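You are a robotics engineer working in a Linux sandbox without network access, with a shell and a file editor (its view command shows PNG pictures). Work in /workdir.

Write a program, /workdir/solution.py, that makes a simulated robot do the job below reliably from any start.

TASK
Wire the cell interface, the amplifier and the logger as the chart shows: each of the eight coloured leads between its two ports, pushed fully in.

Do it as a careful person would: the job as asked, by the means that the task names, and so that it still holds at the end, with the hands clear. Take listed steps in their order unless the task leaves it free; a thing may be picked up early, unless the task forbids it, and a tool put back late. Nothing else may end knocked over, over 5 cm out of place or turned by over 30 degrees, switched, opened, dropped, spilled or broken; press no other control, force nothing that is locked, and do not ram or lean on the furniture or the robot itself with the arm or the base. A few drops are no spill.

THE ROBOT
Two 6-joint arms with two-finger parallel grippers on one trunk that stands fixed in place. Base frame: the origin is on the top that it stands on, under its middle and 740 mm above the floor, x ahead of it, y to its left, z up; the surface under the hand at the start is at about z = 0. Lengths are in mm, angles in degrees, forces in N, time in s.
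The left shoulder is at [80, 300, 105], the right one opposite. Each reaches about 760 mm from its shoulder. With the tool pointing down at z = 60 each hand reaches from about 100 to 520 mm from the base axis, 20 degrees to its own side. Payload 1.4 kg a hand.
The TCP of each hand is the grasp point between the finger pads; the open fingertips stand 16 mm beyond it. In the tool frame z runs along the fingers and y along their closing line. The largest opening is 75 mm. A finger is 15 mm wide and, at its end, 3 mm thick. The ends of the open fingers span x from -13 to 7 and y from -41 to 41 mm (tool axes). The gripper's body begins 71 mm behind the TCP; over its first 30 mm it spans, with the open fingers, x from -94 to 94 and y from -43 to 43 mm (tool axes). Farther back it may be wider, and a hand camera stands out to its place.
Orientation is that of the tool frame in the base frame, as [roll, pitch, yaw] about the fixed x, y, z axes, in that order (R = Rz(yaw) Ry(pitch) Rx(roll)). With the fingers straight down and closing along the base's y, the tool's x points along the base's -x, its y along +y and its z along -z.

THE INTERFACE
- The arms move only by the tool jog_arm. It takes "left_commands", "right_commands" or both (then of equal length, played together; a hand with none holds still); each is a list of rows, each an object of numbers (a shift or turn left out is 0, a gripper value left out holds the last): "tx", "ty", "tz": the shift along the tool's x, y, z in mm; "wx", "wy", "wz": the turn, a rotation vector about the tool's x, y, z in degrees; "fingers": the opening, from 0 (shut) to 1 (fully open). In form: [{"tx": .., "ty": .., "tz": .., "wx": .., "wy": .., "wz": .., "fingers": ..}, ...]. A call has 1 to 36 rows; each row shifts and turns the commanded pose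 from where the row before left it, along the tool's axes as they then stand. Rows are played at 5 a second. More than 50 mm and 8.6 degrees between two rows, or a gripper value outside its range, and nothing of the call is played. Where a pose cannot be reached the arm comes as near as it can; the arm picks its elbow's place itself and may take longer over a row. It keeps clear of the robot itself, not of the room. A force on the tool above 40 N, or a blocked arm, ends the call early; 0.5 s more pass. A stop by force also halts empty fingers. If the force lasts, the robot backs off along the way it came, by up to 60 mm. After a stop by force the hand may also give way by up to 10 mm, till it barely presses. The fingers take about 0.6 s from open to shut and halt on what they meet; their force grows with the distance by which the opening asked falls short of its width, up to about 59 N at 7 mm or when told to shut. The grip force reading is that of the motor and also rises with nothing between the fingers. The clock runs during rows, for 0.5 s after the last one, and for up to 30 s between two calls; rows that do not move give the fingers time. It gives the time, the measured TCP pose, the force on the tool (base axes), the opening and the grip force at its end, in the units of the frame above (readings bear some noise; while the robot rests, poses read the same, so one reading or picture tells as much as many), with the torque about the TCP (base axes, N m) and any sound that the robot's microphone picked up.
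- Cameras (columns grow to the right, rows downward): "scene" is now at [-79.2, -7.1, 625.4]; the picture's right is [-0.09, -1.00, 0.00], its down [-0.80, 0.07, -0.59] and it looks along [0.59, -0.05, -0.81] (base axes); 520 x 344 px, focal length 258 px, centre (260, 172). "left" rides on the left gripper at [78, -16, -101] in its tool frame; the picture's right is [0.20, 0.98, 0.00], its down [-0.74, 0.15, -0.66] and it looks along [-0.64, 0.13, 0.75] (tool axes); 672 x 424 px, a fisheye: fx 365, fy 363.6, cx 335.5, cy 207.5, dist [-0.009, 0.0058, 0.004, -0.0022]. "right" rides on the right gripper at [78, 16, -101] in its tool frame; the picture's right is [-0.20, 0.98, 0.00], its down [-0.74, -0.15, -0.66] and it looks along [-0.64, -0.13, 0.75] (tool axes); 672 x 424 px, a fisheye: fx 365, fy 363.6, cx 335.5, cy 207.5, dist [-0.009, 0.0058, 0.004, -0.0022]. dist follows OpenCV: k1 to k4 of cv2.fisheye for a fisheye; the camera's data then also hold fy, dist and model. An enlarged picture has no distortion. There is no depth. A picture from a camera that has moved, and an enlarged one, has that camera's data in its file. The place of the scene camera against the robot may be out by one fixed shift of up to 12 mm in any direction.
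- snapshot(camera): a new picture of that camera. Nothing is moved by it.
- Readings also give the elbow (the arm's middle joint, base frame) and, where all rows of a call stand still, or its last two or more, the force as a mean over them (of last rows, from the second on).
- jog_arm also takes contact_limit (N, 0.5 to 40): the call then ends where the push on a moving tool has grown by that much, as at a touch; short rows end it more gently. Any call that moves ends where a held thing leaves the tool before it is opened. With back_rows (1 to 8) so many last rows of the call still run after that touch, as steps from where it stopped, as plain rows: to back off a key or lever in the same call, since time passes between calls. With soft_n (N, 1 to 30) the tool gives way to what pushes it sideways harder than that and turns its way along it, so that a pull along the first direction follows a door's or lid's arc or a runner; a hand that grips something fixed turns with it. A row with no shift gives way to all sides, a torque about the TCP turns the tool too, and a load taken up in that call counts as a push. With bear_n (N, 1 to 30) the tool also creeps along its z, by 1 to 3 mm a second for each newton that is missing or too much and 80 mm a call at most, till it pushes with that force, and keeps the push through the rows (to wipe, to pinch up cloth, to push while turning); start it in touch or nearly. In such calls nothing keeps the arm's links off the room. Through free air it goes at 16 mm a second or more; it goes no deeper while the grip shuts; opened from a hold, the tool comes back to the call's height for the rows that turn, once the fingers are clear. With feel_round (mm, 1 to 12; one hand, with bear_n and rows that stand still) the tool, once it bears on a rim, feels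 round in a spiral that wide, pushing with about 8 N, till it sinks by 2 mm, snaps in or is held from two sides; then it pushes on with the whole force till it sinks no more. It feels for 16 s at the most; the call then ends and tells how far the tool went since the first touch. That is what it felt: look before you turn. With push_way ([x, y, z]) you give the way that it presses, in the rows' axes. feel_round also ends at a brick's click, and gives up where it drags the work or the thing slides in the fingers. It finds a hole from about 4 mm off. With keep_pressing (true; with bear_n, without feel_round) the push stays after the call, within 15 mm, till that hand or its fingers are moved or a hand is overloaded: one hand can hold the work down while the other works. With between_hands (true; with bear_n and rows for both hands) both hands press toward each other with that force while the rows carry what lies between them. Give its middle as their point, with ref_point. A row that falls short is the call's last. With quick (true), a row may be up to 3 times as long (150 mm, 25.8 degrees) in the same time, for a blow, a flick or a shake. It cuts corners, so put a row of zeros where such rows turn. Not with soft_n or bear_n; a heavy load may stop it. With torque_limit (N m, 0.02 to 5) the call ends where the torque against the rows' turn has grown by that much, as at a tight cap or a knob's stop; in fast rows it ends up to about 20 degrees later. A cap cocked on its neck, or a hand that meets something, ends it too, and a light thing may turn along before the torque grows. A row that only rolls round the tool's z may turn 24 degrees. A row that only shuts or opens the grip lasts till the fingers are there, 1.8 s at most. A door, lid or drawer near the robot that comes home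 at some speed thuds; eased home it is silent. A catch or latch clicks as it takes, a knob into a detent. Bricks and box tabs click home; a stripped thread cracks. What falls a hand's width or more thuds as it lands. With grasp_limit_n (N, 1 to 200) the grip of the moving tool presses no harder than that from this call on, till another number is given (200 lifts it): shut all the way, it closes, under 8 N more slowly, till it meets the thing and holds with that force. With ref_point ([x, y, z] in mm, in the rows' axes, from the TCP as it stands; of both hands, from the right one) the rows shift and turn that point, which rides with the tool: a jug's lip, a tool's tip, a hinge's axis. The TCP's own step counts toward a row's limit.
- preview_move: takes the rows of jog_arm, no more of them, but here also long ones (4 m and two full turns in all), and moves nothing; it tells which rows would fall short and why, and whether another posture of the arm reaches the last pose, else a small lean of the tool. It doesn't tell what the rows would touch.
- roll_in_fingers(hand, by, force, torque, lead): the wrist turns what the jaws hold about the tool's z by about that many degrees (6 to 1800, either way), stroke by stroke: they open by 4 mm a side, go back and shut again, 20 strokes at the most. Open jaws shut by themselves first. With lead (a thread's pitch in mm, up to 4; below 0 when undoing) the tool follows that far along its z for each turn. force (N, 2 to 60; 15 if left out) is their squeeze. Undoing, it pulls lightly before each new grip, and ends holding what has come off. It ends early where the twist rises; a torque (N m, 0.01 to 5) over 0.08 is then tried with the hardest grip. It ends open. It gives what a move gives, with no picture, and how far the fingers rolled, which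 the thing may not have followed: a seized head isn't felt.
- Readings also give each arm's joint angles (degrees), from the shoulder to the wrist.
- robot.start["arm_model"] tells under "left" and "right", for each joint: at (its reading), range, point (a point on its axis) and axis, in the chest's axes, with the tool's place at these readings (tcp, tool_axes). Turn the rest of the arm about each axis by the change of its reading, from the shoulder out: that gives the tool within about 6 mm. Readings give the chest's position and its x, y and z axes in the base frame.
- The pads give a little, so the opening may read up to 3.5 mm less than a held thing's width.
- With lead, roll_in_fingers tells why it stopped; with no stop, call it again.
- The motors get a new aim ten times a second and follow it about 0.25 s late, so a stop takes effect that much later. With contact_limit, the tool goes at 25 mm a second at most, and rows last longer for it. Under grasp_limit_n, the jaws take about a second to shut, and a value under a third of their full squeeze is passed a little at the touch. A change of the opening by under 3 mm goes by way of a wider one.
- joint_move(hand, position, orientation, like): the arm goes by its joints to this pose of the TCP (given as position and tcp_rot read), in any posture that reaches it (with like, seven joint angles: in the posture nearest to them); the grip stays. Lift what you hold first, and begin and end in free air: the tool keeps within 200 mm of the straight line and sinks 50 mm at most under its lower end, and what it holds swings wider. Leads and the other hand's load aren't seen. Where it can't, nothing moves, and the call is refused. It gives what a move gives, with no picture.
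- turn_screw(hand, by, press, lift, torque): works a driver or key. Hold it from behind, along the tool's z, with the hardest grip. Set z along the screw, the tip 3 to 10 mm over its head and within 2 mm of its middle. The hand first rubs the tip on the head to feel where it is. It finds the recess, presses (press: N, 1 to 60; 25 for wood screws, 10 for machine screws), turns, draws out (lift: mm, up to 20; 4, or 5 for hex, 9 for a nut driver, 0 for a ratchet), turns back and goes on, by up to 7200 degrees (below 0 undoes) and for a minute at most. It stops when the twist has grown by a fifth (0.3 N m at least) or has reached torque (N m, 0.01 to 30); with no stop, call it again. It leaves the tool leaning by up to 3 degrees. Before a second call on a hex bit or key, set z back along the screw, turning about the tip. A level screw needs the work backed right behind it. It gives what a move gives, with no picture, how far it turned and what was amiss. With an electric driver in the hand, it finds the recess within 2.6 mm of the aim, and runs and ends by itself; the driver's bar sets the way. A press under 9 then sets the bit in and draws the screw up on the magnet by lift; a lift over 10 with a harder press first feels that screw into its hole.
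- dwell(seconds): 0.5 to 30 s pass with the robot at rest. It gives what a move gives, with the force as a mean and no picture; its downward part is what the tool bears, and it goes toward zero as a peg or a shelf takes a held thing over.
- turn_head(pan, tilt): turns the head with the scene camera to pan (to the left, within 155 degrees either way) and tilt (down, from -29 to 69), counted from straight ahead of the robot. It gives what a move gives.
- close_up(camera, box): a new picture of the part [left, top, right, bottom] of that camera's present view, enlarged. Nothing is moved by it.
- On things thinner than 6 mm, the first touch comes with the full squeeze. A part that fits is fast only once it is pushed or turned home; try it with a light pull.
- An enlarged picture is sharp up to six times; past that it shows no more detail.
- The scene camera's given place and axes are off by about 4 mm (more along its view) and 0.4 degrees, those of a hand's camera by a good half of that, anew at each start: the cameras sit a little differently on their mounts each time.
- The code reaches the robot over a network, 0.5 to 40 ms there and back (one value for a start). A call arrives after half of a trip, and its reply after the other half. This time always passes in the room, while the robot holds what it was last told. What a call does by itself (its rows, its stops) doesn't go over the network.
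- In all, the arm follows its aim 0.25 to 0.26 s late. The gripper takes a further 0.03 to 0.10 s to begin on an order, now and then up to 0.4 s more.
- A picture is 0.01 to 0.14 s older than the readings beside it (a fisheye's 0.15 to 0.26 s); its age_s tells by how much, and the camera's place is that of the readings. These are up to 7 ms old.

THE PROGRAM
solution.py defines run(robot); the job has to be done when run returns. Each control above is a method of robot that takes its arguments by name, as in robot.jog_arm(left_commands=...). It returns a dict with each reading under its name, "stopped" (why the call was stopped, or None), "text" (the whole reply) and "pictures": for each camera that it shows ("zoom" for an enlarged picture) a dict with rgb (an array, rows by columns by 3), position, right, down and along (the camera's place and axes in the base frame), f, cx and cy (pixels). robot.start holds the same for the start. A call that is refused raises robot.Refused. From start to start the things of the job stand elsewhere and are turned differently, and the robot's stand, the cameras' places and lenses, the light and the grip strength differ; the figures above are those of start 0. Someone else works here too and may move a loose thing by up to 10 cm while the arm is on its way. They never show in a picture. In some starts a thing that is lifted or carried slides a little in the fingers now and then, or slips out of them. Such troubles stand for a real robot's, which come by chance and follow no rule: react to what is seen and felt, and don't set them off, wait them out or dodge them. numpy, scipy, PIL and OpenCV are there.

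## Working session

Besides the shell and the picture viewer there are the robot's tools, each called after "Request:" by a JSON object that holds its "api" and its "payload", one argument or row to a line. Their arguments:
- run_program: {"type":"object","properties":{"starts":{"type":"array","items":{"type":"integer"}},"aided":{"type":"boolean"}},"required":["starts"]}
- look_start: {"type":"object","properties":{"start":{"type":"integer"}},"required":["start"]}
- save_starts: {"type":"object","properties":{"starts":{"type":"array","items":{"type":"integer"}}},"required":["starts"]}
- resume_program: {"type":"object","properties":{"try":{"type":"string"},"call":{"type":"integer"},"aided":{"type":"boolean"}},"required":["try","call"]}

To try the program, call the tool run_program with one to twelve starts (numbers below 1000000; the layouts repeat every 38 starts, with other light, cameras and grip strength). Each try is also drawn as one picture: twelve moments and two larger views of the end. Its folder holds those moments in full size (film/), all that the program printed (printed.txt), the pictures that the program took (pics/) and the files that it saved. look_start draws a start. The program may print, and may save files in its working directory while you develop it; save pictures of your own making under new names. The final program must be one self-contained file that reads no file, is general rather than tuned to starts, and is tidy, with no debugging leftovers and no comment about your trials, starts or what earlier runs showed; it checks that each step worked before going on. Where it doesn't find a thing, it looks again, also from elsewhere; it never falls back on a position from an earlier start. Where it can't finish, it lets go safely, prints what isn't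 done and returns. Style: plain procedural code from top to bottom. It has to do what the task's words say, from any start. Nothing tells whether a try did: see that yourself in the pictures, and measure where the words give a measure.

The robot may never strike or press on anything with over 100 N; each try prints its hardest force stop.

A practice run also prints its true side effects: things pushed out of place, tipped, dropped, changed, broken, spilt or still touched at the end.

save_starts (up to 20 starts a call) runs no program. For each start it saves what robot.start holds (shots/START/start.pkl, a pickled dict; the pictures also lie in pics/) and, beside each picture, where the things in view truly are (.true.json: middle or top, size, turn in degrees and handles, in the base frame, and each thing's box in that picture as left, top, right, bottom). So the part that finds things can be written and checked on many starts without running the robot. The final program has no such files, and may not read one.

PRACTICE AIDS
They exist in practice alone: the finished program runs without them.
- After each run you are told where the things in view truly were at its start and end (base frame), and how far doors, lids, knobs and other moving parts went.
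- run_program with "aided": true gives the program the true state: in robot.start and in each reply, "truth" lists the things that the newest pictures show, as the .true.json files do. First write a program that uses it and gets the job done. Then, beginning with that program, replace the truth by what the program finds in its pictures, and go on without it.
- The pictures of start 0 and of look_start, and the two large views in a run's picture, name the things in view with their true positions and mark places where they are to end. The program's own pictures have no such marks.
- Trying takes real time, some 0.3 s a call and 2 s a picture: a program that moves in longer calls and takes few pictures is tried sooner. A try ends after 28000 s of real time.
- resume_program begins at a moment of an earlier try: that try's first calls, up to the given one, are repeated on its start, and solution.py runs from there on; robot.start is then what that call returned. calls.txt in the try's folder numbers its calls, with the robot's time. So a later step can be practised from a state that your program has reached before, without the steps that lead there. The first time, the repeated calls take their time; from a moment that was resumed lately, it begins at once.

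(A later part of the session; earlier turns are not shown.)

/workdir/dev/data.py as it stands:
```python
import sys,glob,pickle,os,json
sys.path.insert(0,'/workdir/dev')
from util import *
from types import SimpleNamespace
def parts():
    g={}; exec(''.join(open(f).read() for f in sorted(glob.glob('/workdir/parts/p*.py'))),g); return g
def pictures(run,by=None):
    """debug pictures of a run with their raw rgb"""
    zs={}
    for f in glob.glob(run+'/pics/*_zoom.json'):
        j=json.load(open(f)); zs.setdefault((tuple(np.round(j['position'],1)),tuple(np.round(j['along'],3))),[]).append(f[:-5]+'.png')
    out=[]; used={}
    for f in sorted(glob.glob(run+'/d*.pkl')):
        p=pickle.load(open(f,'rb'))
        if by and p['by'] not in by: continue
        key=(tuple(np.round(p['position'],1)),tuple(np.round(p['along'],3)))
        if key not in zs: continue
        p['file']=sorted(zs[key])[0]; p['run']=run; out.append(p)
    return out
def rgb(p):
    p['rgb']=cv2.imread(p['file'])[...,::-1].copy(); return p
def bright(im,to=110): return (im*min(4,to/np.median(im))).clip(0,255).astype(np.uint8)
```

View /workdir/tmp/a.jpg

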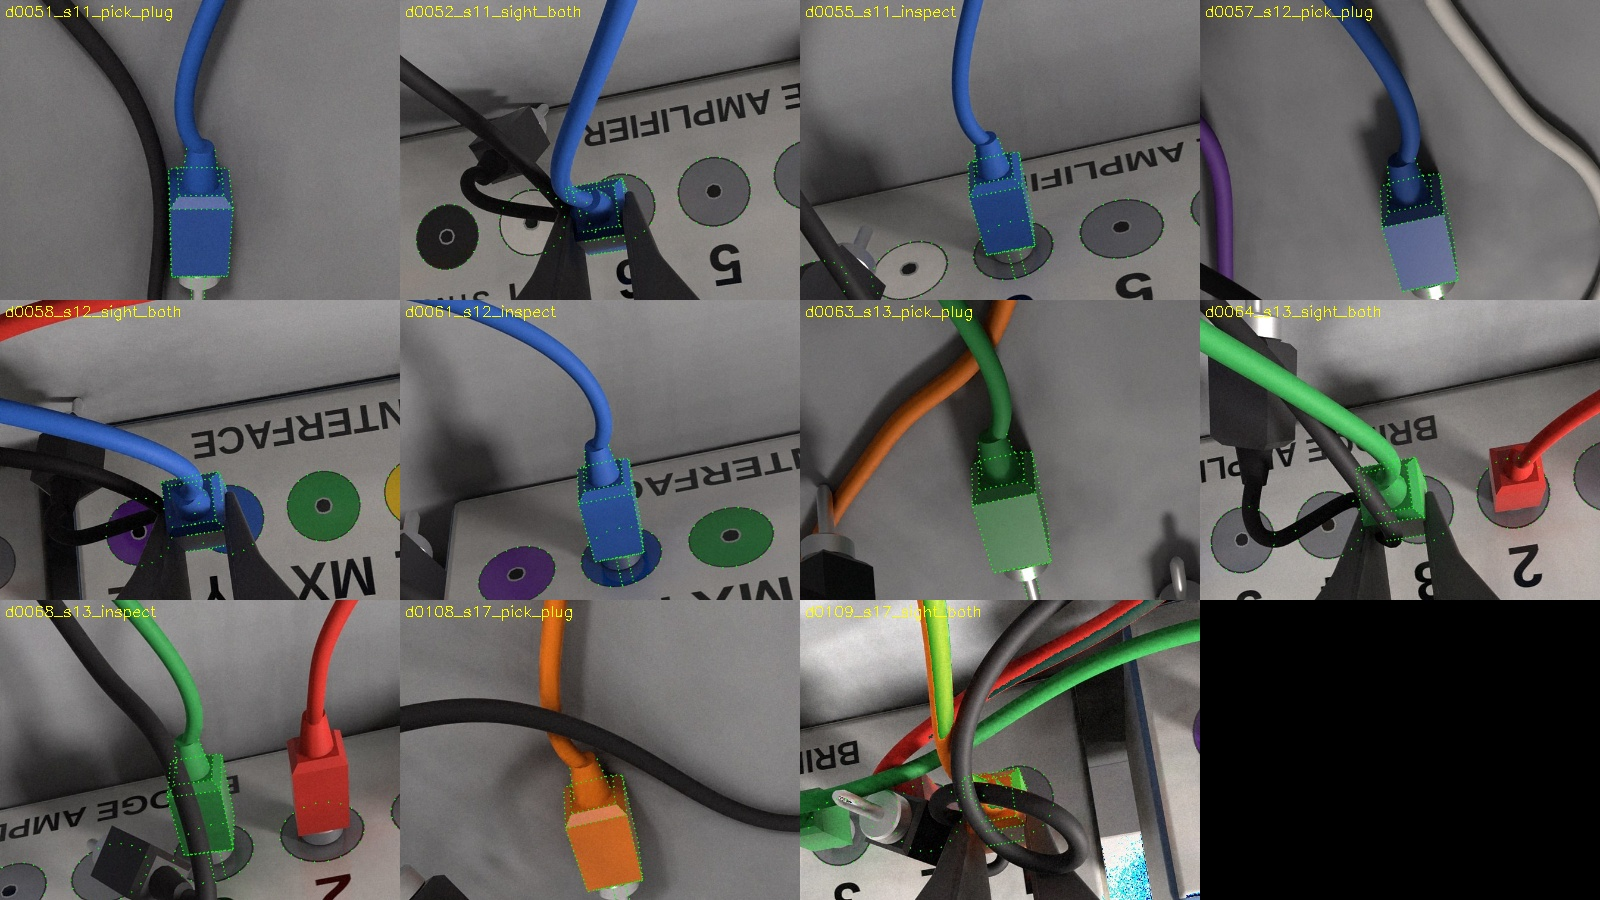

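```bash
cd /workdir && cat parts/p5_handling.py
```

```text
# ---------------------------------------------------------------- handling a plug

def dip_of(plug):
    """How far a plug's pin points downward."""
    return -np.degrees(np.arcsin(plug[2, 0]))


def grasp_pose(plug, twist, lean, gap=3.2):
    """The tool on a plug, turned against it by twist, with the fingertips gap above the plug's underside."""
    heading = heading_of(plug) + twist
    T = tool_pose(plug[:3, 3], heading, lean - np.clip(dip_of(plug) * np.cos(np.radians(twist)), -3, 25))
    corner = turn(z=heading) @ [0.2 * (lean - LEAN) - 1, 0, gap - HALF]
    return shifted(T, corner - T[:3, :3] @ [7, 0, 16])


def grip_after(plug, twist, T):
    """The pose of a plug in the tool's frame, once the fingers at T have shut on it and squared it."""
    return inverse(T) @ pose(turn(z=heading_of(plug) + wrapped(twist, 90)) @ turn(y=dip_of(plug)), plug[:3, 3])


def opening_for(twist):
    return 25 + 0.3 * abs(wrapped(twist, 90))


def hover(T):
    """The tool straight above T, high enough to pass over the leads that hang from the ports."""
    return shifted(T, [0, 0, max(0, 84 - T[2, 3])])


def at_depth(port, depth, rise=0.0):
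    """The pose of a plug whose tip is so deep in the port with this pose."""
    return port @ pose(place=[depth - TIP, 0, rise])


USUAL_GRIP = inverse(grasp_pose(np.eye(4), 0, LEAN))


def holds_plug(job, hand):
    return 11.3 < job.reply[hand + '_gripper_width'] < 14.6


def check_hold(job, hand):
    if not holds_plug(job, hand):
        raise Trouble('the plug slipped out')


def can_grasp(job, blocks, hand, plug, twist, lean, margin=4.0):
    T = grasp_pose(plug, twist, lean)
    return fits(job, blocks, hand, [T, hover(T)], hand_balls(hand, opening_for(twist), None), margin)


def look_down(job, hand, point, heading, distance, opening, half=90):
    """Takes a picture of a point with the hand's camera, steeply from above and behind."""
    ahead = np.array([78, 0, -101]) + distance * np.array([-0.36, 0, 0.93])
    blocks, balls = obstacles(job), hand_balls(hand, opening, None)
    for swing, farther, lean in points_of([0, 15, -15, 35, -35, 70, -70], [0, 25], [18, 30, 42, 5]):
        T = tool_pose(point + [0, 0, farther], heading + swing, lean) @ pose(place=-ahead)
        if fits(job, blocks, hand, [T], balls, 8):
            travel(job, hand, [T], opening)
            return hand_view(job, hand, apply(inverse(where(job, hand)), point), half)
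    raise Trouble('the hand cannot get there to look')


def come_down(job, hand, plug, twist, lean, gap):
    """Sets the open fingers round a plug at this pose, with another twist or more lean if room or reach is short.

    Returns the twist, and by how much the fingers have stopped too high.
    """
    blocks = obstacles(job)
    twists = [twist + off for off in (0, 7, -7, 14, -14, 24, -24) if not off or abs(wrapped(twist + off, 90)) < 30]
    leans = [lean + more for more in (0, 5, 10) if not more or lean + more - dip_of(plug) < LEAN + 2]
    for twist, lean in product(twists, leans):
        if can_grasp(job, blocks, hand, plug, twist, lean, 1.5):
            break
    else:
        raise Trouble('there is no room for the hand')
    T = grasp_pose(plug, twist, lean, gap)
    travel(job, hand, [hover(T)], opening_for(twist))
    move(job, hand, [shifted(T, [0, 0, 22])], 16, rest=0)
    move_exactly(job, hand, shifted(T, [0, 0, 13]))
    if move(job, hand, [T], 5, free=False, contact_limit=18)[2, 3] > T[2, 3] + 2.2 and gap > 0:
        move(job, hand, [T], 5, free=False, contact_limit=18)
    return twist, where(job, hand)[2, 3] - T[2, 3]


def grasp(job, hand, plug, twist, lean, gap):
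    """Takes hold of a plug at this pose."""
    twist, short = come_down(job, hand, plug, twist, lean, gap)
    if short > 4.5:
        raise Trouble('something is under the fingers')
    T = where(job, hand)
    width = set_fingers(job, hand, 0)
    if not holds_plug(job, hand):
        raise Trouble(f'the fingers shut on {width} mm')
    job.grip[hand] = grip_after(plug, twist, T)


def pick_plug(job, hand, plug, twist, lean):
    picture = look_down(job, hand, plug.pose[:3, 3], heading_of(plug.pose) + twist, 170, opening_for(twist))
    gap = job.chance.uniform(2, 5.5) if job.failures[plug.colour] else 3.2
    grasp(job, hand, sight_lying_plug(job, picture, plug), twist, lean, gap)


def pick_cable(job, hand, cable, twist, lean):
    """Pinches a cable at this pose or a little before it, with the fingertips on the table, and lifts it."""
    picture = look_down(job, hand, cable.pose[:3, 3], heading_of(cable.pose) + twist, 200, opening_for(twist), 130)
    lead = map_leads(job, picture).leads[cable.colour]
    pieces = (cable_at(lead, cable.pose @ pose(place=[-back, 0, 0])) for back in range(0, 40, 6))
    seen = next((piece for piece in pieces if piece is not None), None)
    if seen is None:
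        raise Trouble('the cable is not where it was')
    come_down(job, hand, seen, twist, lean, -5)
    width = set_fingers(job, hand, 0.8)   # short of the full squeeze, which can force the cable off the pads
    if width > 15:
        raise Trouble(f'the fingers shut on {width} mm')
    job.grip[hand] = inverse(where(job, hand)) @ cable.pose
    move(job, hand, [hover(where(job, hand))], 14, rest=0)


def arc_over(pivot, start, end, radius):
    """Points from above start to above end, at a radius from the pivot."""
    points = np.linspace(start, end, int(np.linalg.norm((end - start)[:2]) / 80) + 2)
    heights = pivot[2] + np.sqrt(np.maximum(radius ** 2 - np.square(points - pivot)[:, :2].sum(1), 0))
    return np.c_[points[:, :2], np.maximum(heights, 90)]


def holding_pose(job, blocks, hand, point, heading):
    """A pose in which the hand holds the bend of its lead at a point, turned toward a heading; or None."""
    grip, outward = job.grip[hand], outward_of(hand, point)
    for farther, share, lean in points_of([0, 40, 80], [1, 0.5, 0], [LEAN, 55, 68, 81, 100]):
        T = tool_pose((0, 0, 0), outward + share * np.clip(heading - outward, -45, 45), lean)
        T = shifted(T, point + farther * turn(z=outward)[:, 0] - apply(T @ grip, BEND))
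        if workable(hand, joints_for(hand, T), 7) and fits(job, blocks, hand, [T], hand_balls(hand, 14, grip), 20):
            return T
    return None


def bring(job, hand, goal, pivot, landing=None):
    """Carries the held plug to above the pose goal, so high that its lead does not sweep the table.

    pivot: the lead's other end. With a landing, that end is lifted out from among the other leads too, and is
    laid down on top of them at that pose.
    """
    move(job, hand, [hover(where(job, hand))], 14, rest=0)
    check_hold(job, hand)
    grip, blocks = job.grip[hand], obstacles(job)
    ends = where(job, hand), hover(goal @ inverse(grip))
    here, there = (apply(T @ grip, BEND) for T in ends)
    first, last = (bearing([T[1, 1], -T[0, 1]]) for T in ends)
    if landing is None:
        points = arc_over(pivot, here, there, SPAN - 30) if np.linalg.norm(there - here) > 60 else []
        headings = np.linspace(first, last, len(points))
    else:
        touch = apply(landing, [60, 0, -HALF])   # the plug tips over and is drawn back from where it touches down
        flight = np.r_[arc_over(pivot, here, pivot, SPAN + 10), arc_over(pivot, pivot, touch, 0) + [0, 0, SPAN + 50]]
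        points = np.r_[flight, arc_over(touch, touch, there, SPAN + 73)]
        away = bearing(there - touch)   # a lead that is bent much would swing the plug round
        headings = np.interp(range(len(points)), [0, len(flight) - 1], [first, np.clip(away, last - 35, last + 35)])
    poses = [holding_pose(job, blocks, hand, point, heading) for point, heading in zip(points, headings)]
    travel(job, hand, [T for T in poses if T is not None] + [ends[1]], anchor=pivot if landing is None else None)
    check_hold(job, hand)


def lay_down(job, hand, spot):
    """Lowers the held plug onto the table at the pose spot."""
    T = shifted(spot, [0, 0, 2.5]) @ inverse(job.grip[hand])
    move(job, hand, [shifted(T, [0, 0, 16])], 14, rest=0, free=False)
    move(job, hand, [T], 5, free=False, contact_limit=18)
    set_fingers(job, hand, 28)
    job.grip[hand] = None


def carry(job, hand, plugs, pace):
    """Takes the held plug along straight lines through these poses."""
    move(job, hand, [plug @ inverse(job.grip[hand]) for plug in plugs], pace)


def sight_both(job, hand, port, last, reach):
    """Looks at the held plug and its port, last seen at last: the port's pose, and the pin's tip in its frame."""
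    check_hold(job, hand)
    picture = hand_view(job, hand, USUAL_GRIP[:3, 3], 120)
    job.grip[hand] = sight_held_plug(job, picture, job.grip[hand])
    plug = picture['tool'] @ job.grip[hand]
    expected = pose(port_pose(job.belief, port)[:3, :3], last[:3, 3])
    try:
        seen = sight_port(job, picture, port, expected, reach, [plug])[0]
    except Trouble:
        seen = sight_port(job, picture, port, expected, 14, [plug], 0.6)[0]
    tip = apply(inverse(seen) @ plug, [TIP, 0, 0])
    job.engaged = tip[0] > -0.5
    return seen, tip


def press(job, hand, seen, depth, force, pace=6):
    """Takes the pin to a depth, with the soft joints wound up to give this force.

    A hard push slants downward, which keeps the box from sliding.
    """
    grip = job.grip[hand]
    q = joints_for(hand, reading_for(job.belief, hand, at_depth(seen, depth) @ inverse(grip)))
    push = seen[:3, :3] @ [force, 0, -0.8 * max(force - 3, 0)]
    torques = jacobian(hand, q, apply(grip, [TIP - 5, 0, 0])).T @ push
    play(job, hand, [forward(hand, q + np.degrees(torques / STIFFNESS))], pace, free=False)


def pull_out(job, hand, port, seen):
    """Draws the pin straight back; tells whether it came clear of the port."""
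    press(job, hand, seen, -10, -2, 4)
    return sight_both(job, hand, port, seen, 6)[1][0] < -2


def line_up(job, hand, port, seen):
    """Sets the pin right before the hole; returns the port's pose as seen from there."""
    for tolerance in (1.2, 1.6, 2.2, 3.5):
        move_exactly(job, hand, at_depth(seen, -4) @ inverse(job.grip[hand]))
        seen, tip = sight_both(job, hand, port, seen, 5)
        if np.hypot(*tip[1:]) < tolerance:
            return seen
    raise Trouble('the pin cannot be lined up')


def enter(job, hand, port):
    """Puts the pin of the held plug into the hole; returns the port's pose as seen from there."""
    seen, tip = sight_both(job, hand, port, port_pose(job.belief, port), 9)
    if not fits(job, obstacles(job), hand, [at_depth(seen, FULL_DEPTH) @ inverse(job.grip[hand])],
                hand_balls(hand, 14, None), -2.0):
        raise Trouble('the plug sits badly in the fingers')
    for attempt in range(6):
        if job.snapped or tip[0] > 2.5 and np.hypot(*tip[1:]) < 3 or attempt and not pull_out(job, hand, port, seen):
            return seen @ pose(place=[0, tip[1], tip[2]])
        if attempt == 5 or tip[0] > 9:
            raise Trouble('the pin does not find the hole')
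        seen = line_up(job, hand, port, seen)
        job.engaged = True
        if attempt in (2, 4):
            way = (inverse(where(job, hand)) @ seen)[:3, 0]
            play(job, hand, [], rest=2, free=False, bear_n=8, feel_round=4, push_way=way.tolist())
            settle(job, hand, read_pose(job.reply, hand))
        else:
            press(job, hand, seen, 8, 3, 4)
        seen, tip = sight_both(job, hand, port, seen, 6)


def push_home(job, hand, port, seen):
    """Pushes the plug on, no harder than it takes, and eases off again; tells whether it went home."""
    for force in (7, 10, 13, 16, 19, 22):
        press(job, hand, seen, 11, force)
        if job.snapped or apply(inverse(seen) @ where(job, hand) @ job.grip[hand], [TIP, 0, 0])[0] > FULL_DEPTH + 6:
            break
    if job.snapped:
        press(job, hand, seen, FULL_DEPTH, force)
    press(job, hand, seen, FULL_DEPTH if job.snapped else 11, 0, 12)
    return job.snapped or sight_both(job, hand, port, seen, 6)[1][0] > HOME_DEPTH


def shake_off(job, hand, port):
    """Dips the pin and draws it back, so that a lead that has got onto it drops off."""
    near = at_depth(port_pose(job.belief, port), -18, 12)
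    ways = [[near, near @ pose(turn(y=dip), [-back, 0, 25]), near @ pose(place=[-back, 0, 45]),
             near @ pose(place=[0, 0, 45]), near] for dip, back in ((35, 40), (20, 25), (0, 10))]
    for way in ways:
        if fits(job, obstacles(job), hand, [T @ inverse(job.grip[hand]) for T in way], hand_balls(hand, 14, None), 0):
            return carry(job, hand, way, 12)


def back_away(job, hand, port):
    set_fingers(job, hand, 24)
    job.grip[hand] = None
    move(job, hand, [shifted(where(job, hand), port_pose(job.belief, port)[:3, :3] @ [-14, 0, 36])], 12, rest=0)


def inspect(job, hand, port):
    """Looks at a port from above: the pose of the plug in it, and how deep it sits; None and 0 if it is empty."""
    expected, best = port_pose(job.belief, port), (0.3, None, 0)
    for swing in (0, 25 * SIDE[hand], -25 * SIDE[hand]):
        picture = look_down(job, hand, seat_pose(job, port)[:3, 3], heading_of(expected) + swing, 200, 30)
        seen, information, share = sight_port(job, picture, port, expected, 12, [seat_pose(job, port)])
        if share > 0.7:
            job.lessons.append((picture, port, seen, information))
        poses = [at_depth(seen, FULL_DEPTH) @ pose(turn(x=roll)) for roll in steps(42, 7)]
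        shifts = points_of(np.arange(-11, 2, 0.5), steps(0.5, 0.5), [0]) @ seen[:3, :3].T
        score, T = fit_plug(job, picture, None, poses, shifts, (2, 0.3, 0.15, 4, 1.5, 1.5))
        depth = apply(inverse(seen) @ T, [TIP, 0, 0])[0]
        if score > 0.3 and depth > HOME_DEPTH:
            return T, depth
        best = max(best, (score, T, depth), key=lambda find: find[0])
    return best[1:]


def seat(job, hand, colour, port):
    """Plugs in the plug that is held before its port, and lets go of it.

    One whose pin may be in the port is never carried off, since it would drag the box along.
    """
    try:
        for _ in range(3):
            job.snapped = False
            seen = enter(job, hand, port)
            doubt_box(job, port[0])   # the push may shift it
            if push_home(job, hand, port, seen) or not pull_out(job, hand, port, seen):
                break
            shake_off(job, hand, port)
        else:
            raise Trouble('the plug does not go in')
    except Trouble as trouble:
        if not job.engaged:
            raise
        print(f'{colour} lead: {trouble}')
    job.seated[port], job.engaged = colour, False
    back_away(job, hand, port)


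def make_sure(job, hand, port):
    """Looks whether a plug is fully in, and takes hold of it and pushes again if it is not."""
    job.checked.discard(port)
    for _ in range(3):
        plug, depth = inspect(job, hand, port)
        if depth > HOME_DEPTH:
            return job.checked.add(port)
        colour = job.seated.pop(port)
        if plug is None:
            raise Trouble('the plug is not in its port')
        try:
            grasp(job, hand, plug, 0, LEAN, 3.2)
        finally:
            if job.grip[hand] is None:
                job.seated[port] = colour
        job.engaged = True
        seat(job, hand, colour, port)
    raise Trouble('the plug does not stay fully in')
```

```bash
cd /workdir && cat tmp/opts.py; python tmp/opts.py 054_start170 11 blue; cat dev/dry.py
```

```text
import sys; sys.path.insert(0,'/workdir/dev')
from dry import *
run,step,colour=sys.argv[1:4]
job,view=load_view('runs/'+run,int(step)); table=g['survey'](job); case=case_of(job,table,table,colour)
print('boxes',job.belief[42:].round(1)); print([(p.pose[:2,3].round(),round(heading_of(p.pose)),round(p.score,2),steps_to_go(job,case.blocks,p.pose,case.takers)) for p in case.plugs], 'least %.0f'%case.least, case.takers, {k:round(min(v[0],9999)) for k,v in case.landings.items()})
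for ways in (plugging_steps,moving_steps,drawing_steps):
    for s in sorted(ways(job,case),key=lambda s:s.cost)[:5]: print(ways.__name__,'%.0f'%s.cost,s.thing.pose[:2,3].round(),s.hand,s.grasp,s.port,s.goal[:2,3].round())
boxes [ 363.2  138.1    4.2  397.3  -88.4   -0.3  395.8 -374.7    0.2]
[(array([ 350., -582.]), -90, np.float64(2.11), 0), (array([ 362., -226.]), 87, np.float64(2.04), 12)] least 20 ['left', 'right'] {((0, 4), 'left'): 94, ((0, 4), 'right'): 33, ((1, 5), 'right'): 20}
plugging_steps 35 [ 350. -582.] right (12, 42) (1, 5) [ 349. -248.]
plugging_steps 48 [ 350. -582.] right (12, 42) (0, 4) [325.   7.]
moving_steps 43 [ 350. -582.] right (0, 22) None [ 270. -350.]
moving_steps 44 [ 350. -582.] right (0, 22) None [178.  -5.]
drawing_steps 61 [ 353. -529.] right (0, 4) None [ 284. -514.]
drawing_steps 65 [ 356. -520.] right (0, 4) None [ 287. -505.]
drawing_steps 74 [ 359. -510.] right (0, 4) None [ 291. -495.]
drawing_steps 79 [ 349. -541.] right (0, 4) None [ 280. -526.]
drawing_steps 80 [ 362. -499.] right (0, 4) None [ 235. -472.]
# usage: dry.py run:step ...   plans a step on a saved view and draws it
import sys; sys.path.insert(0,'/workdir/dev')
from data import *
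import time
g=parts(); globals().update(g)
def load_view(run,step):
    v=pickle.load(open('%s/view%02d.pkl'%(run,step),'rb')); job=SimpleNamespace(**v['job']); view=v['view']
    view['rgb']=cv2.imread('%s/view%02d.jpg'%(run,step))[...,::-1].copy()
    job.missed=[]; job.failed=[]; job.moves=getattr(job,'moves',Counter()); job.robot=SimpleNamespace(turn_head=lambda **k:None)
    g['table_view']=lambda job:view
    return job,view
if __name__=='__main__':
  ims=[]
  for a in sys.argv[1:]:
    run,step=a.split(':'); job,view=load_view('runs/'+run,int(step))
    t=time.process_time(); table=g['survey'](job); t1=time.process_time(); s=choose_step(job,table,table); t2=time.process_time()
    im=bright(sample(view['rgb'],pixels(view,TABLE))).copy()
    px=lambda p:(int(p[1]+780),int(p[0]))
    if s:
        print(a,s.thing.colour,s.thing.pose[:2,3].round(),round(heading_of(s.thing.pose)),s.hand,s.grasp,'cost %.0f'%s.cost,s.port,s.pick.__name__,s.low,s.goal[:2,3].round(),s.landing is not None and (s.landing[:2,3].round(),round(heading_of(s.landing))),'cpu %.1f %.1f'%(t1-t,t2-t1))
        T=grasp_pose(s.thing.pose,*s.grasp); job.grip[s.hand]=grip_after(s.thing.pose,s.grasp[0],T)
        g['where']=lambda job,hand:hover(T); job.reply={s.hand+'_gripper_width':13}
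        def fake(job,hand,aims,*a,**k):
            P=[apply(true_pose(job.belief,hand,A)@job.grip[hand],BEND) for A in aims]
            print('   rows',len(P),'cpu %.1f'%(time.process_time()-t2),'z',' '.join('%.0f'%p[2] for p in P[::5]))
            for p in P: cv2.circle(im,px(p),max(1,int(p[2]/70)),(0,255,255),1)
        g['play']=fake
        try: s.low or bring(job,s.hand,s.goal,far_end_of(s.case,s.thing),s.landing)
        except Trouble as e: print('   ',e)
        for P,c in ((s.thing.pose,(255,255,0)),(s.landing,(255,0,255)),(s.goal,(0,255,0))):
            if P is not None: cv2.arrowedLine(im,px(apply(P,[TAIL,0,0])),px(apply(P,[TIP,0,0])),c,3)
    else: print(a,'no step')
    im=im[::-1,::-1][40:,100:-200].copy(); cv2.putText(im,a,(5,25),0,0.9,(255,255,0),2); ims.append(im)
  G=grid(ims,2); k=min(1,1600/G.shape[1]); save('tmp/a.jpg',cv2.resize(G,None,fx=k,fy=k,interpolation=cv2.INTER_AREA))
```

```bash
cd /workdir && cat parts/p3_belief.py
```

```text
# ---------------------------------------------------------------- calibration

# One Kalman filter holds, for each arm, the offsets of its joints, their sag under the hand's weight and
# the error of its camera's mount; then the error of the scene camera; then x, y and heading of each box.
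ARM_AT, MOUNT_AT, BOXES_AT = {'left': 0, 'right': 18}, {'left': 12, 'right': 30, 'scene': 36}, 42
ARM_DOUBT = [1.5, 2, 2, 2, 2, 2.5] + [1] * 6 + [0.7, 0.7, 1, 0.25, 0.25, 0.25]
FIRST_DOUBT = ARM_DOUBT * 2 + [7, 7, 8, 0.5, 0.5, 0.5] + [30, 30, 8] * 3


def joint_errors(belief, hand, q):
    offsets, sags = belief[ARM_AT[hand]:ARM_AT[hand] + 12].reshape(2, 6)
    return offsets + sags * jacobian(hand, q, [-30, 0, -110])[2] / 300


def true_pose(belief, hand, read):
    q = joints_for(hand, read)
    return forward(hand, q + joint_errors(belief, hand, q))


def reading_for(belief, hand, T):
    """What the arm reads when its tool truly is at T."""
    q = joints_for(hand, T)
    return forward(hand, q - joint_errors(belief, hand, q - joint_errors(belief, hand, q)))


def where(job, hand):
    return true_pose(job.belief, hand, read_pose(job.reply, hand))


def camera_pose(job, belief, picture):
    camera = picture['camera']
    error = from_vector(belief[MOUNT_AT[camera]:MOUNT_AT[camera] + 6])
    if camera == 'scene':
        return given_pose(picture) @ error
    return true_pose(belief, camera, picture['read']) @ job.mount[camera] @ error


def port_pose(belief, port):
    x, y, heading = belief[BOXES_AT + 3 * port[0]:][:3]
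    return level_pose([x, y, PORT_Z], heading) @ pose(place=[0, -PITCH * port[1], 0])


def seat_pose(job, port):
    """The pose of a plug that is fully in."""
    return port_pose(job.belief, port) @ pose(place=[-COLLAR, 0, 0])


def unfinished(job):
    return [colour for colour, ports in CHART.items() if any(port not in job.seated for port in ports)]


def doubt_box(job, box):
    at = BOXES_AT + 3 * box
    job.doubt[at:at + 3, at:at + 3] += np.diag([1.5, 1.0, 0.4]) ** 2


def place_box(job, box, T):
    job.belief[BOXES_AT + 3 * box:][:3] = *T[:2, 3], heading_of(T)
    doubt_box(job, box)


def learn(job, picture, port, seen, information):
    """Corrects the belief by the pose at which a picture showed a port."""
    measured = inverse(picture['pose']) @ seen

    def miss(belief):
        return to_vector(inverse(measured) @ inverse(camera_pose(job, belief, picture)) @ port_pose(belief, port))

    belief, at = job.belief, MOUNT_AT[picture['camera']]
    for _ in range(2):
        missed = miss(belief)
        slopes = np.array([miss(belief + nudge) - missed for nudge in 0.01 * np.eye(len(belief))]).T / 0.01
        play = slopes[:, at:at + 6] * ([0.6, 0.6, 0.6, 0.3, 0.3, 0.3] if picture['camera'] in SIDE else 0.03)
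        noise = (2 * np.linalg.inv(information + 1e-3 * np.eye(6)) + play @ play.T
                 + np.diag([0.5, 0.2, 0.5, 0.3, 1.0, 0.4]) ** 2)
        gain = job.doubt @ slopes.T @ np.linalg.inv(slopes @ job.doubt @ slopes.T + noise)
        belief = job.belief - gain @ (missed - slopes @ (belief - job.belief))
    job.belief, job.doubt = belief, job.doubt - gain @ slopes @ job.doubt


# ---------------------------------------------------------------- the view from the head

TABLE = grid_of(np.arange(0, 560), np.arange(-780, 781), [HALF])[:, :, 0]


def scene_view(job, region, focus=900):
    """One sharp picture of a region (a list of points), pieced together from enlargements."""
    whole = dict(job.robot.snapshot(camera='scene')['pictures']['scene'], camera='scene')
    whole['pose'] = camera_pose(job, job.belief, whole)
    size, zoom = np.array(whole['rgb'].shape[1::-1]), focus / whole['f']
    at, last = pixels(whole, region) * zoom, np.floor(size * zoom - size)
    low = np.clip(at.min(0), 0, last).astype(int)
    high = np.clip(at.max(0) - size, low, last).astype(int)
    view = dict(whole, rgb=np.zeros((*(high - low + size)[::-1], 3), np.uint8), f=focus,
                cx=whole['cx'] * zoom - low[0], cy=whole['cy'] * zoom - low[1])
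    for corner in points_of(*[np.linspace(a, b, int(np.ceil((b - a) / (n - 6))) + 1)
                              for a, b, n in zip(low, high, size)]):
        tile = job.robot.close_up(camera='scene', box=(np.r_[corner, corner + size] / zoom).tolist())
        tile = tile['pictures']['zoom']
        scale = focus / tile['f']
        place = np.array([[scale, 0, view['cx'] - scale * tile['cx']], [0, scale, view['cy'] - scale * tile['cy']]])
        cv2.warpAffine(tile['rgb'], place, view['rgb'].shape[1::-1], view['rgb'], cv2.INTER_LINEAR,
                       cv2.BORDER_TRANSPARENT)
    return view


def table_view(job):
    sides = (-750, 750) if job.wall is None else (job.wall, job.wall + 1200)
    return scene_view(job, [[x, y, z] for x, z in ((25, 0), (500, 90)) for y in sides])


def head_views(job):
    """Pictures of the table, each with the head turned another way."""
    for pan, tilt in ((0, 60), (0, 48), (15, 55), (-15, 55)):
        job.robot.turn_head(pan=pan, tilt=tilt)
        yield table_view(job)


def find_boxes(view):
    """The poses of the three boxes, by the rows of discs on their panels; None if one is missing."""
    step, field = 1.5, edge_field(view, 1.2)
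    spots = grid_of(np.arange(280, 540, step), np.arange(-540, 580, step), [PORT_Z])[:, :, 0]
    discs = {}
    for heading in range(-30, 31, 15):
        T, outline = level_pose((0, 0, 0), heading), disc_outline([0], 20)
        score = np.hstack([edge_scores(view, field, T, outline, strip.reshape(-1, 3)).reshape(strip.shape[:2])
                           for strip in np.array_split(spots, 24, axis=1)])
        discs[heading] = cv2.GaussianBlur(cv2.dilate(score, np.ones((3, 3))), (0, 0), 0.8)
    light = sum(sample(logarithm(view, 1.5).mean(2), pixels(view, spots + [0, y, 0])) for y in (-7, 7)) / 2

    def at_port(image, heading, place):
        way = turn(z=heading)[1::-1, 1] * PITCH / step
        return cv2.warpAffine(image, np.c_[np.eye(2), place * way], image.shape[::-1])

    boxes = {}
    for box in (AMPLIFIER, INTERFACE, LOGGER):
        allowed, best = 1, 0.7
        if box != AMPLIFIER:
            beside = apply(inverse(boxes[AMPLIFIER]), spots)
            gap = beside[..., 1] - 5 * PITCH if box == INTERFACE else -beside[..., 1] - 7 * PITCH
            allowed = (gap > 35) & (gap < 160) & (abs(beside[..., 0]) < 120)
        for heading in range(-36, 37):
            score = np.mean([at_port(discs[round(heading / 15) * 15], heading, k) for k in range(PORTS[box])], 0)
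            if box == AMPLIFIER:   # its last two discs are white and black
                score += 0.15 * np.clip(at_port(light, heading, 6) - at_port(light, heading, 7), 0, 1)
            score *= allowed
            if score.max() > best:
                best, boxes[box] = score.max(), level_pose(spots.reshape(-1, 3)[score.argmax()], heading)
        if box not in boxes:
            return None
    return boxes


def follow_box(job, view, box):
    """Corrects the belief if a box has shifted; tells whether the box was found."""
    expected, outline = port_pose(job.belief, (box, 0)), disc_outline(range(PORTS[box]), 20)
    plugs = silhouettes(view, [apply(seat_pose(job, port), points_of([-24, 16], [-8, 8], [-8, 8]))
                               for port in job.seated])
    shown = sample(plugs, pixels(view, apply(expected, outline[0]))[None])[0] == 0
    outline, field = tuple(part[shown] for part in outline), edge_field(view, 1.5)
    for reach in (0, 30, 110):
        shifts, best = points_of(steps(reach, 2), steps(reach, 2), [0]), -1
        for heading in steps(reach / 4, 2):
            T = expected @ pose(turn(z=heading))
            scores = edge_scores(view, field, T, outline, shifts)
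            if scores.max() > best:
                best, found = scores.max(), shifted(T, shifts[scores.argmax()])
        seen, _, share = fit_edges(view, found, outline, (4, 3, 2, 2), (8, 8, 0.1, 0.1, 0.1, 3), dark=True)
        if share > 0.68:
            if abs(apply(seen, outline[0]) - apply(expected, outline[0])).max() > 3:
                place_box(job, box, seen)
            return True
    return False


def find_wall(view):
    """The y of the line where the table meets the wall on the right."""
    strip = TABLE[200:, :420] * [1, 1, 0]
    at = pixels(view, strip)
    slope = abs(cv2.Sobel(sample(logarithm(view, 1.0).mean(2), at), -1, 1, 0))
    return strip[0, np.median(slope * (at[..., 0] < view['rgb'].shape[1] - 5), axis=0).argmax(), 1]


def fingers_in(job, picture):
    """The corners of the two fingers in a hand's picture."""
    half = job.reply[picture['camera'] + '_gripper_width'] / 2
    return [apply(picture['tool'], [(x, side * (half + y), z) for x, z, thick in FINGER for y in (0, thick)])
            for side in (1, -1)]


def parked_robot():
    """The corners of those parts of the parked robot that hide some of the table from the head."""
    solids = [points_of([-50, 50], [-50, 50], [0, 40]), points_of([-50, 32], [-800, 800], [0])]
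    for hand, side in SIDE.items():
        solids.append(np.concatenate([joint + points_of([-38, 22], [-38, 38], [-15, 15])
                                      for joint in links(hand, PARKED)[0][:2]]))
        solids.append(points_of([20, 97], [195 * side, 350 * side], [0, 5]))
        solids.append(points_of([-20, 106], [258 * side, 346 * side], [0, 138]))
    return solids


def hidden_table(job, view):
    """Where the boxes or the plugs in them hide the table, and where the robot's black and white parts do."""
    rack = [apply(port_pose(job.belief, (box, 0)), points_of(*box_span(box).T)) for box in range(3)]
    rack += [np.r_[left[[0, 1, 4, 5]], right[[2, 3, 6, 7]]] for left, right in zip(rack, rack[1:])]
    rack += [apply(seat_pose(job, port), points_of([-14, 16], [-8, 8], [-8, 8])) for port in job.seated]
    robot = fingers_in(job, view) if view['camera'] in SIDE else parked_robot()
    at, far = pixels(view, TABLE), port_pose(job.belief, (AMPLIFIER, 0))[0, 3] + 90
    outside = (abs(TABLE[..., 1] - job.wall - 588) > 578) | (TABLE[..., 0] > far)
    return (sample(1 - silhouettes(view, rack), at) == 0) | outside, sample(silhouettes(view, robot), at) > 0


def without_specks(mask, least):
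    _, labels, sizes, _ = cv2.connectedComponentsWithStats(np.uint8(mask))
    return np.float32(mask & (sizes[labels, cv2.CC_STAT_AREA] >= least))


def map_leads(job, view):
    """The table in a picture: for each lead, the colour of the bare table and a map of where the lead lies.

    The white lead is told from the table's lit parts, the black one from its shaded parts.
    """
    above, (rack, robot) = sample(view['rgb'], pixels(view, TABLE)), hidden_table(job, view)
    bare = np.where((rack | robot)[..., None], np.median(above[~rack & ~robot], 0), cv2.blur(above, (3, 3)))
    lit = cv2.resize(percentile_filter(bare[::5, ::5], 68, (13, 13, 1)).astype(np.float32), above.shape[1::-1])
    grounds = {**dict.fromkeys(CHART, lit), 'black': cv2.medianBlur(above, 51)}
    masks = {**colour_masks(above, lit), 'black': colour_masks(above, grounds['black'])['black']}
    masks['black'] &= cv2.dilate(np.uint8(rack), np.ones((13, 13))) == 0
    masks = {colour: mask & ~rack & (~robot | (colour in HUES)) for colour, mask in masks.items()}
    leads = {colour: without_specks(masks[colour], 35) for colour in HUES}
    for colour in ('white', 'black'):   # the pins and the shadows of the other leads do not count
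        apart = cv2.dilate(sum(leads.values()), np.ones((11, 11))) == 0
        leads[colour] = without_specks(masks[colour] & apart, 110 if colour in unfinished(job) else 220)
    return SimpleNamespace(view=view, grounds=grounds, masks=masks, leads=leads)


def parted_by(table, colour, other):
    """Whether the picture of a lead falls into more pieces than it would without another lead."""
    lead, mask = table.leads[colour], table.masks[colour]
    bridges = cv2.dilate(table.leads[other], np.ones((13, 13))) * cv2.dilate(lead, np.ones((31, 31))) > 0
    parted, joined = (cv2.connectedComponents(np.uint8(image))[1][lead > 0] for image in (mask, mask | bridges))
    return len(set(parted)) > len(set(joined))


def lies_under(table, colour, other):
    """Whether another lead lies across this one. White and black may look parted even where they are on top."""
    return parted_by(table, colour, other) and (colour in HUES or not parted_by(table, other, colour))


def survey(job):
    """Looks at the boxes and the leads from the head."""
    for view in head_views(job):
        if all([follow_box(job, view, box) for box in range(3)]):
            return map_leads(job, view)
    raise Trouble('a box is no longer found')


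def on_table(image, points):
    """The values of a map of the table at some points."""
    return sample(image, (np.asarray(points) - TABLE[0, 0])[None, :, 1::-1])[0]


def cable_behind(lead, plug):
    """How much of a cable runs on from the tail of a plug at this pose, from 0 to 1."""
    fan = np.array([[turn(z=off)[:, 0] * -back for off in steps(45, 5)] for back in (14, 18, 22, 26)]) + [TAIL, 0, 0]
    return on_table(lead, apply(plug, fan.reshape(-1, 3))).reshape(4, -1).max(1).mean()


def find_plugs(job, table, colour):
    """The loose plugs of a lead."""
    lead, found, plugs = table.leads[colour], [], []
    filled = cv2.GaussianBlur(np.float32(table.masks[colour]), (0, 0), 5)
    shifts, zoom = points_of(steps(6, 1.5), steps(6, 1.5), [0]), 1.7 if table.view['camera'] in SIDE else 1
    while filled.max() > 0.44 and len(found) < 10:
        spot = np.unravel_index(filled.argmax(), filled.shape)
        cv2.circle(filled, spot[::-1], 19, 0, -1)
        near = crop(table.view, TABLE[spot], round(60 * zoom))
        field, mask = edge_field(near, zoom), np.float32(colour_masks(near['rgb'], table.grounds[colour][spot])[colour])
        fitted = search_plug(near, field, mask, [level_pose(TABLE[spot], h) for h in range(0, 360, 12)], shifts)
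        T = max(fitted, key=lambda pair: pair[0] + 0.3 * cable_behind(lead, pair[1]))[1]
        score, T = search_plug(near, field, mask, [T @ pose(turn(z=h)) for h in steps(9, 3)], shifts / 3, 1.0)[0]
        misses = sum(name == colour and np.linalg.norm(place - T[:3, 3]) < 12 for name, place in job.missed)
        found.append((score + 0.3 * cable_behind(lead, T) - 0.2 * misses, T))
    for score, T in sorted(found, key=lambda pair: -pair[0]):
        if score > 1.3 and all(np.linalg.norm(T[:3, 3] - other.pose[:3, 3]) > 28 for other in plugs):
            plugs.append(SimpleNamespace(colour=colour, pose=T, score=score))
    return plugs[:sum(port not in job.seated for port in CHART[colour])]


def cable_at(lead, near):
    """The pose of a lead's bare cable close to the pose near, and headed about alike; None if there is none."""
    points, middle = TABLE[lead > 0], near[:3, 3]
    for _ in range(3):
        piece = points[np.linalg.norm(points - middle, axis=1) < 14]
        if len(piece) < 40:
            return None
        middle = piece.mean(0)
    (across, along), axes = np.linalg.eigh(np.cov(piece[:, :2].T))
    off = wrapped(bearing(axes[:, 1]) - heading_of(near), 90)
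    return level_pose(middle, heading_of(near) + off) if across < 7 and along > 40 else None


# ---------------------------------------------------------------- the view from a hand

def hand_view(job, hand, point, half):
    """An enlarged picture from a hand's camera, round a point given in the tool's frame."""
    whole = job.robot.start['pictures'][hand]
    way = apply(inverse(job.mount[hand]), point)
    aside = np.hypot(way[0], way[1]) + 1e-9
    middle = way[:2] / aside * np.arctan2(aside, way[2]) * whole['f'] + [whole['cx'], whole['cy']]
    middle = np.clip(middle, half, np.array(whole['rgb'].shape[1::-1]) - half)
    picture = job.robot.close_up(camera=hand, box=np.r_[middle - half, middle + half].tolist())['pictures']['zoom']
    picture = dict(picture, camera=hand, read=given_pose(picture) @ inverse(job.given_mount[hand]))
    return dict(picture, pose=camera_pose(job, job.belief, picture), tool=true_pose(job.belief, hand, picture['read']))


def measure_mount(job, hand):
    """Finds where a hand's camera truly sits, by the tips of the open fingers against the wall."""
    tips = np.array([[7, 39.2, 16], [7, -39.2, 16]])
    picture = dict(hand_view(job, hand, tips.mean(0), 150), pose=job.mount[hand])
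    grey, sums, targets = cv2.GaussianBlur(picture['rgb'].mean(2), (0, 0), 1), 0, 0
    for tip, (u, v) in zip(tips, pixels(picture, tips).astype(int)):
        left, top = max(u - 60, 0), max(v - 60, 0)
        window = grey[top:v + 60, left:u + 60]
        dark = window < (np.median(window[:10]) + np.percentile(window, 2)) / 2
        row = np.argmax(dark.sum(1) >= 4)
        if row == 0:
            return
        column = np.nonzero(dark[row:row + 4])[1].mean()
        ray = job.mount[hand][:3, :3] @ [left + column - picture['cx'], top + row - picture['cy'], picture['f']]
        across = np.eye(3) - np.outer(ray, ray) / (ray @ ray)
        sums, targets = sums + across, targets + across @ tip
    place = np.linalg.solve(sums, targets)
    if np.linalg.norm(place - job.mount[hand][:3, 3]) < 12:
        job.mount[hand] = pose(job.mount[hand][:3, :3], place)


def unhidden(job, picture, T, outline, plugs=()):
    """The part of an outline at the pose T that neither the fingers nor these plugs hide."""
    solids = fingers_in(job, picture) + [apply(plug, points_of([-12, 15], [-7.5, 7.5], [-7.5, 7.5])) for plug in plugs]
    shown = sample(1 - silhouettes(picture, solids), pixels(picture, apply(T, outline[0]))[None])[0] > 0
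    return outline[0][shown], outline[1][shown]


def sight_port(job, picture, port, expected, reach, plugs=(), least=0.4):
    """The pose of a port in a hand's picture, the information on it, and the share of the discs' rims found.

    reach: how far off it may be.
    """
    plugs = [*plugs, *(expected @ inverse(port_pose(job.belief, port)) @ seat_pose(job, other)
                       for other in job.seated)]
    places = np.arange(PORTS[port[0]]) - port[1]
    outline = unhidden(job, picture, expected, disc_outline(places, 16 if reach > 15 else 40), plugs)
    if len(outline[0]) < 12:
        raise Trouble('the panel is hidden')
    step = 1.5 if reach > 15 else 0.5
    scale = picture['f'] / np.linalg.norm(eye_of(picture, expected))
    field = edge_field(picture, 0.7 * step * scale)
    shifts = points_of([0], steps(reach, step), steps(reach, step)) @ expected[:3, :3].T
    toward = -eye_of(picture, expected) / np.linalg.norm(eye_of(picture, expected))
    best = -1
    for depth, roll in points_of(steps(reach / 2, 3 * reach / 8 + 2), steps(reach / 6, 2)):
        T = expected @ pose(turn(*(roll * toward)), depth * toward)
        scores = edge_scores(picture, field, T, outline, shifts)
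        if scores.max() > best:
            best, found = scores.max(), shifted(T, shifts[scores.argmax()])
    give, fitted = [5] * 3 + [reach / 10 + 0.7] * 3, []
    for slip in (0, -PITCH, PITCH) if reach > 15 else (0,):   # the row also matches one place off
        T = found @ pose(place=[0, slip, 0])
        outline = unhidden(job, picture, T, disc_outline(places, 60), plugs)
        if len(outline[0]) > 12:
            fitted.append(fit_edges(picture, T, outline, (6, 4, 3, 2, 2), give, dark=True))
    fitted.sort(key=lambda fit: 0.002 * abs(apply(inverse(expected), fit[0][:3, 3])[1]) - fit[2])
    if not fitted or fitted[0][2] < least:
        raise Trouble('the panel is not seen well')
    return fitted[0]


def fit_plug(job, picture, mask, poses, shifts, give):
    """Searches the poses with the shifts for a plug and fits the best finds; returns a score and the pose."""
    scale = picture['f'] / np.linalg.norm(eye_of(picture, poses[0]))
    fine, fitted = edge_field(picture, 0.2 * scale, True), []
    for _, T in search_plug(picture, edge_field(picture, 0.45 * scale, True), mask, poses, shifts, 1.5)[:4]:
        for reaches in ((10, 7, 5), (4, 3, 2, 2)):
            outline = unhidden(job, picture, T, plug_outline(eye_of(picture, T), 0.7))
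            if len(outline[0]) > 40:
                T = fit_edges(picture, T, outline, reaches, give)[0]
        fitted.append(T)
    return search_plug(picture, fine, None, fitted, np.zeros((1, 3)), 0.7)[0]


def sight_lying_plug(job, picture, plug):
    """The pose of a plug on the table in a hand's picture. It may lie tilted on another lead."""
    around = apply(plug.pose, points_of(steps(30, 5), [-25, -20, -15, 15, 20, 25], [-HALF]))
    ground = np.median(sample(picture['rgb'], pixels(picture, around)[None])[0], axis=0)
    masks = colour_masks(picture['rgb'], ground)
    mask = masks[plug.colour] if plug.colour != 'white' else ~np.any([masks[c] for c in masks if c != 'white'], 0)
    mask = 0.4 * cv2.GaussianBlur(mask.astype(np.float32), (0, 0), 2)
    shifts = points_of(steps(14, 0.8), steps(12, 0.8), [0]) @ plug.pose[:3, :3].T
    flat = [plug.pose @ pose(turn(z=h)) for h in steps(18, 6)]
    tilted = [plug.pose @ pose(turn(z=h) @ turn(y=pitch) @ turn(x=roll), [0, 0, abs(roll) / 15 + abs(pitch) / 5])
              for h, pitch, roll in points_of(steps(18, 9), [-10, 0, 10, 20], np.arange(-30, 46, 15))]
    toward = picture['pose'][:3, 3] - plug.pose[:3, 3]
    nearer, best = [shifted(T, 12 * toward / np.linalg.norm(toward)) for T in flat], (0, None)
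    for hint, poses, enough in ((mask, flat, 1), (mask, nearer, 0.65), (None, flat, 0.55),
                                (None if plug.colour == 'black' else mask, tilted, 0.55)):
        if best[0] < enough:
            best = max(best, fit_plug(job, picture, hint, poses, shifts, (3, 3, 3, 6, 5, 5)), key=lambda fit: fit[0])
    if best[0] < 0.36:
        job.missed.append((plug.colour, plug.pose[:3, 3]))
        raise Trouble('the plug is not where it was')
    return best[1]


def sight_held_plug(job, picture, grip):
    """The pose of the held plug in the tool's frame: its place by its back, its tilt by the far edge of its top."""
    start = picture['tool'] @ grip
    picture = crop(picture, start[:3, 3], 150)
    field, eye = edge_field(picture, 1.5, True), eye_of(picture, start)
    points, tangents = plug_outline(eye, 0.7)
    back = tuple(part[abs(points[:, 0] + 11) < 1.1] for part in (points, tangents))
    shifts, best = points_of([0], steps(2, 0.2), steps(6, 0.2)) @ start[:3, :3].T, -1
    for depth in steps(8, 2):
        T = start @ pose(place=-depth * eye / np.linalg.norm(eye))
        scores = edge_scores(picture, field, T, back, shifts) - 0.0006 * depth ** 2
        if scores.max() > best:
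            best, found = scores.max(), shifted(T, shifts[scores.argmax()])
    found = fit_edges(picture, found, back, (3, 2, 2), (2, 1, 2, 0.7, 0.1, 0.1))[0]
    far, hinge = (points_of([10], steps(4.5, 0.5), [HALF]), np.tile([0, 1.0, 0], (19, 1))), pose(place=[-10, 0, HALF])
    tilted = {pitch: found @ hinge @ pose(turn(y=pitch)) @ inverse(hinge) for pitch in steps(14, 0.25)}
    T = tilted[max(tilted, key=lambda pitch: edge_scores(picture, field, tilted[pitch], far, np.zeros((1, 3)))[0]
                   * (0.45 + 0.55 * np.exp(-(pitch / 5) ** 2)) * (eye_of(picture, tilted[pitch])[2] > HALF + 5))]
    outline = unhidden(job, picture, T, plug_outline(eye_of(picture, T), 0.5))
    if best < 0.33 or len(outline[0]) < 40:
        raise Trouble('the plug is not seen well in the fingers')
    return inverse(picture['tool']) @ fit_edges(picture, T, outline, (2, 2), (2, 1, 2, 0.7, 3, 0.4))[0]
```

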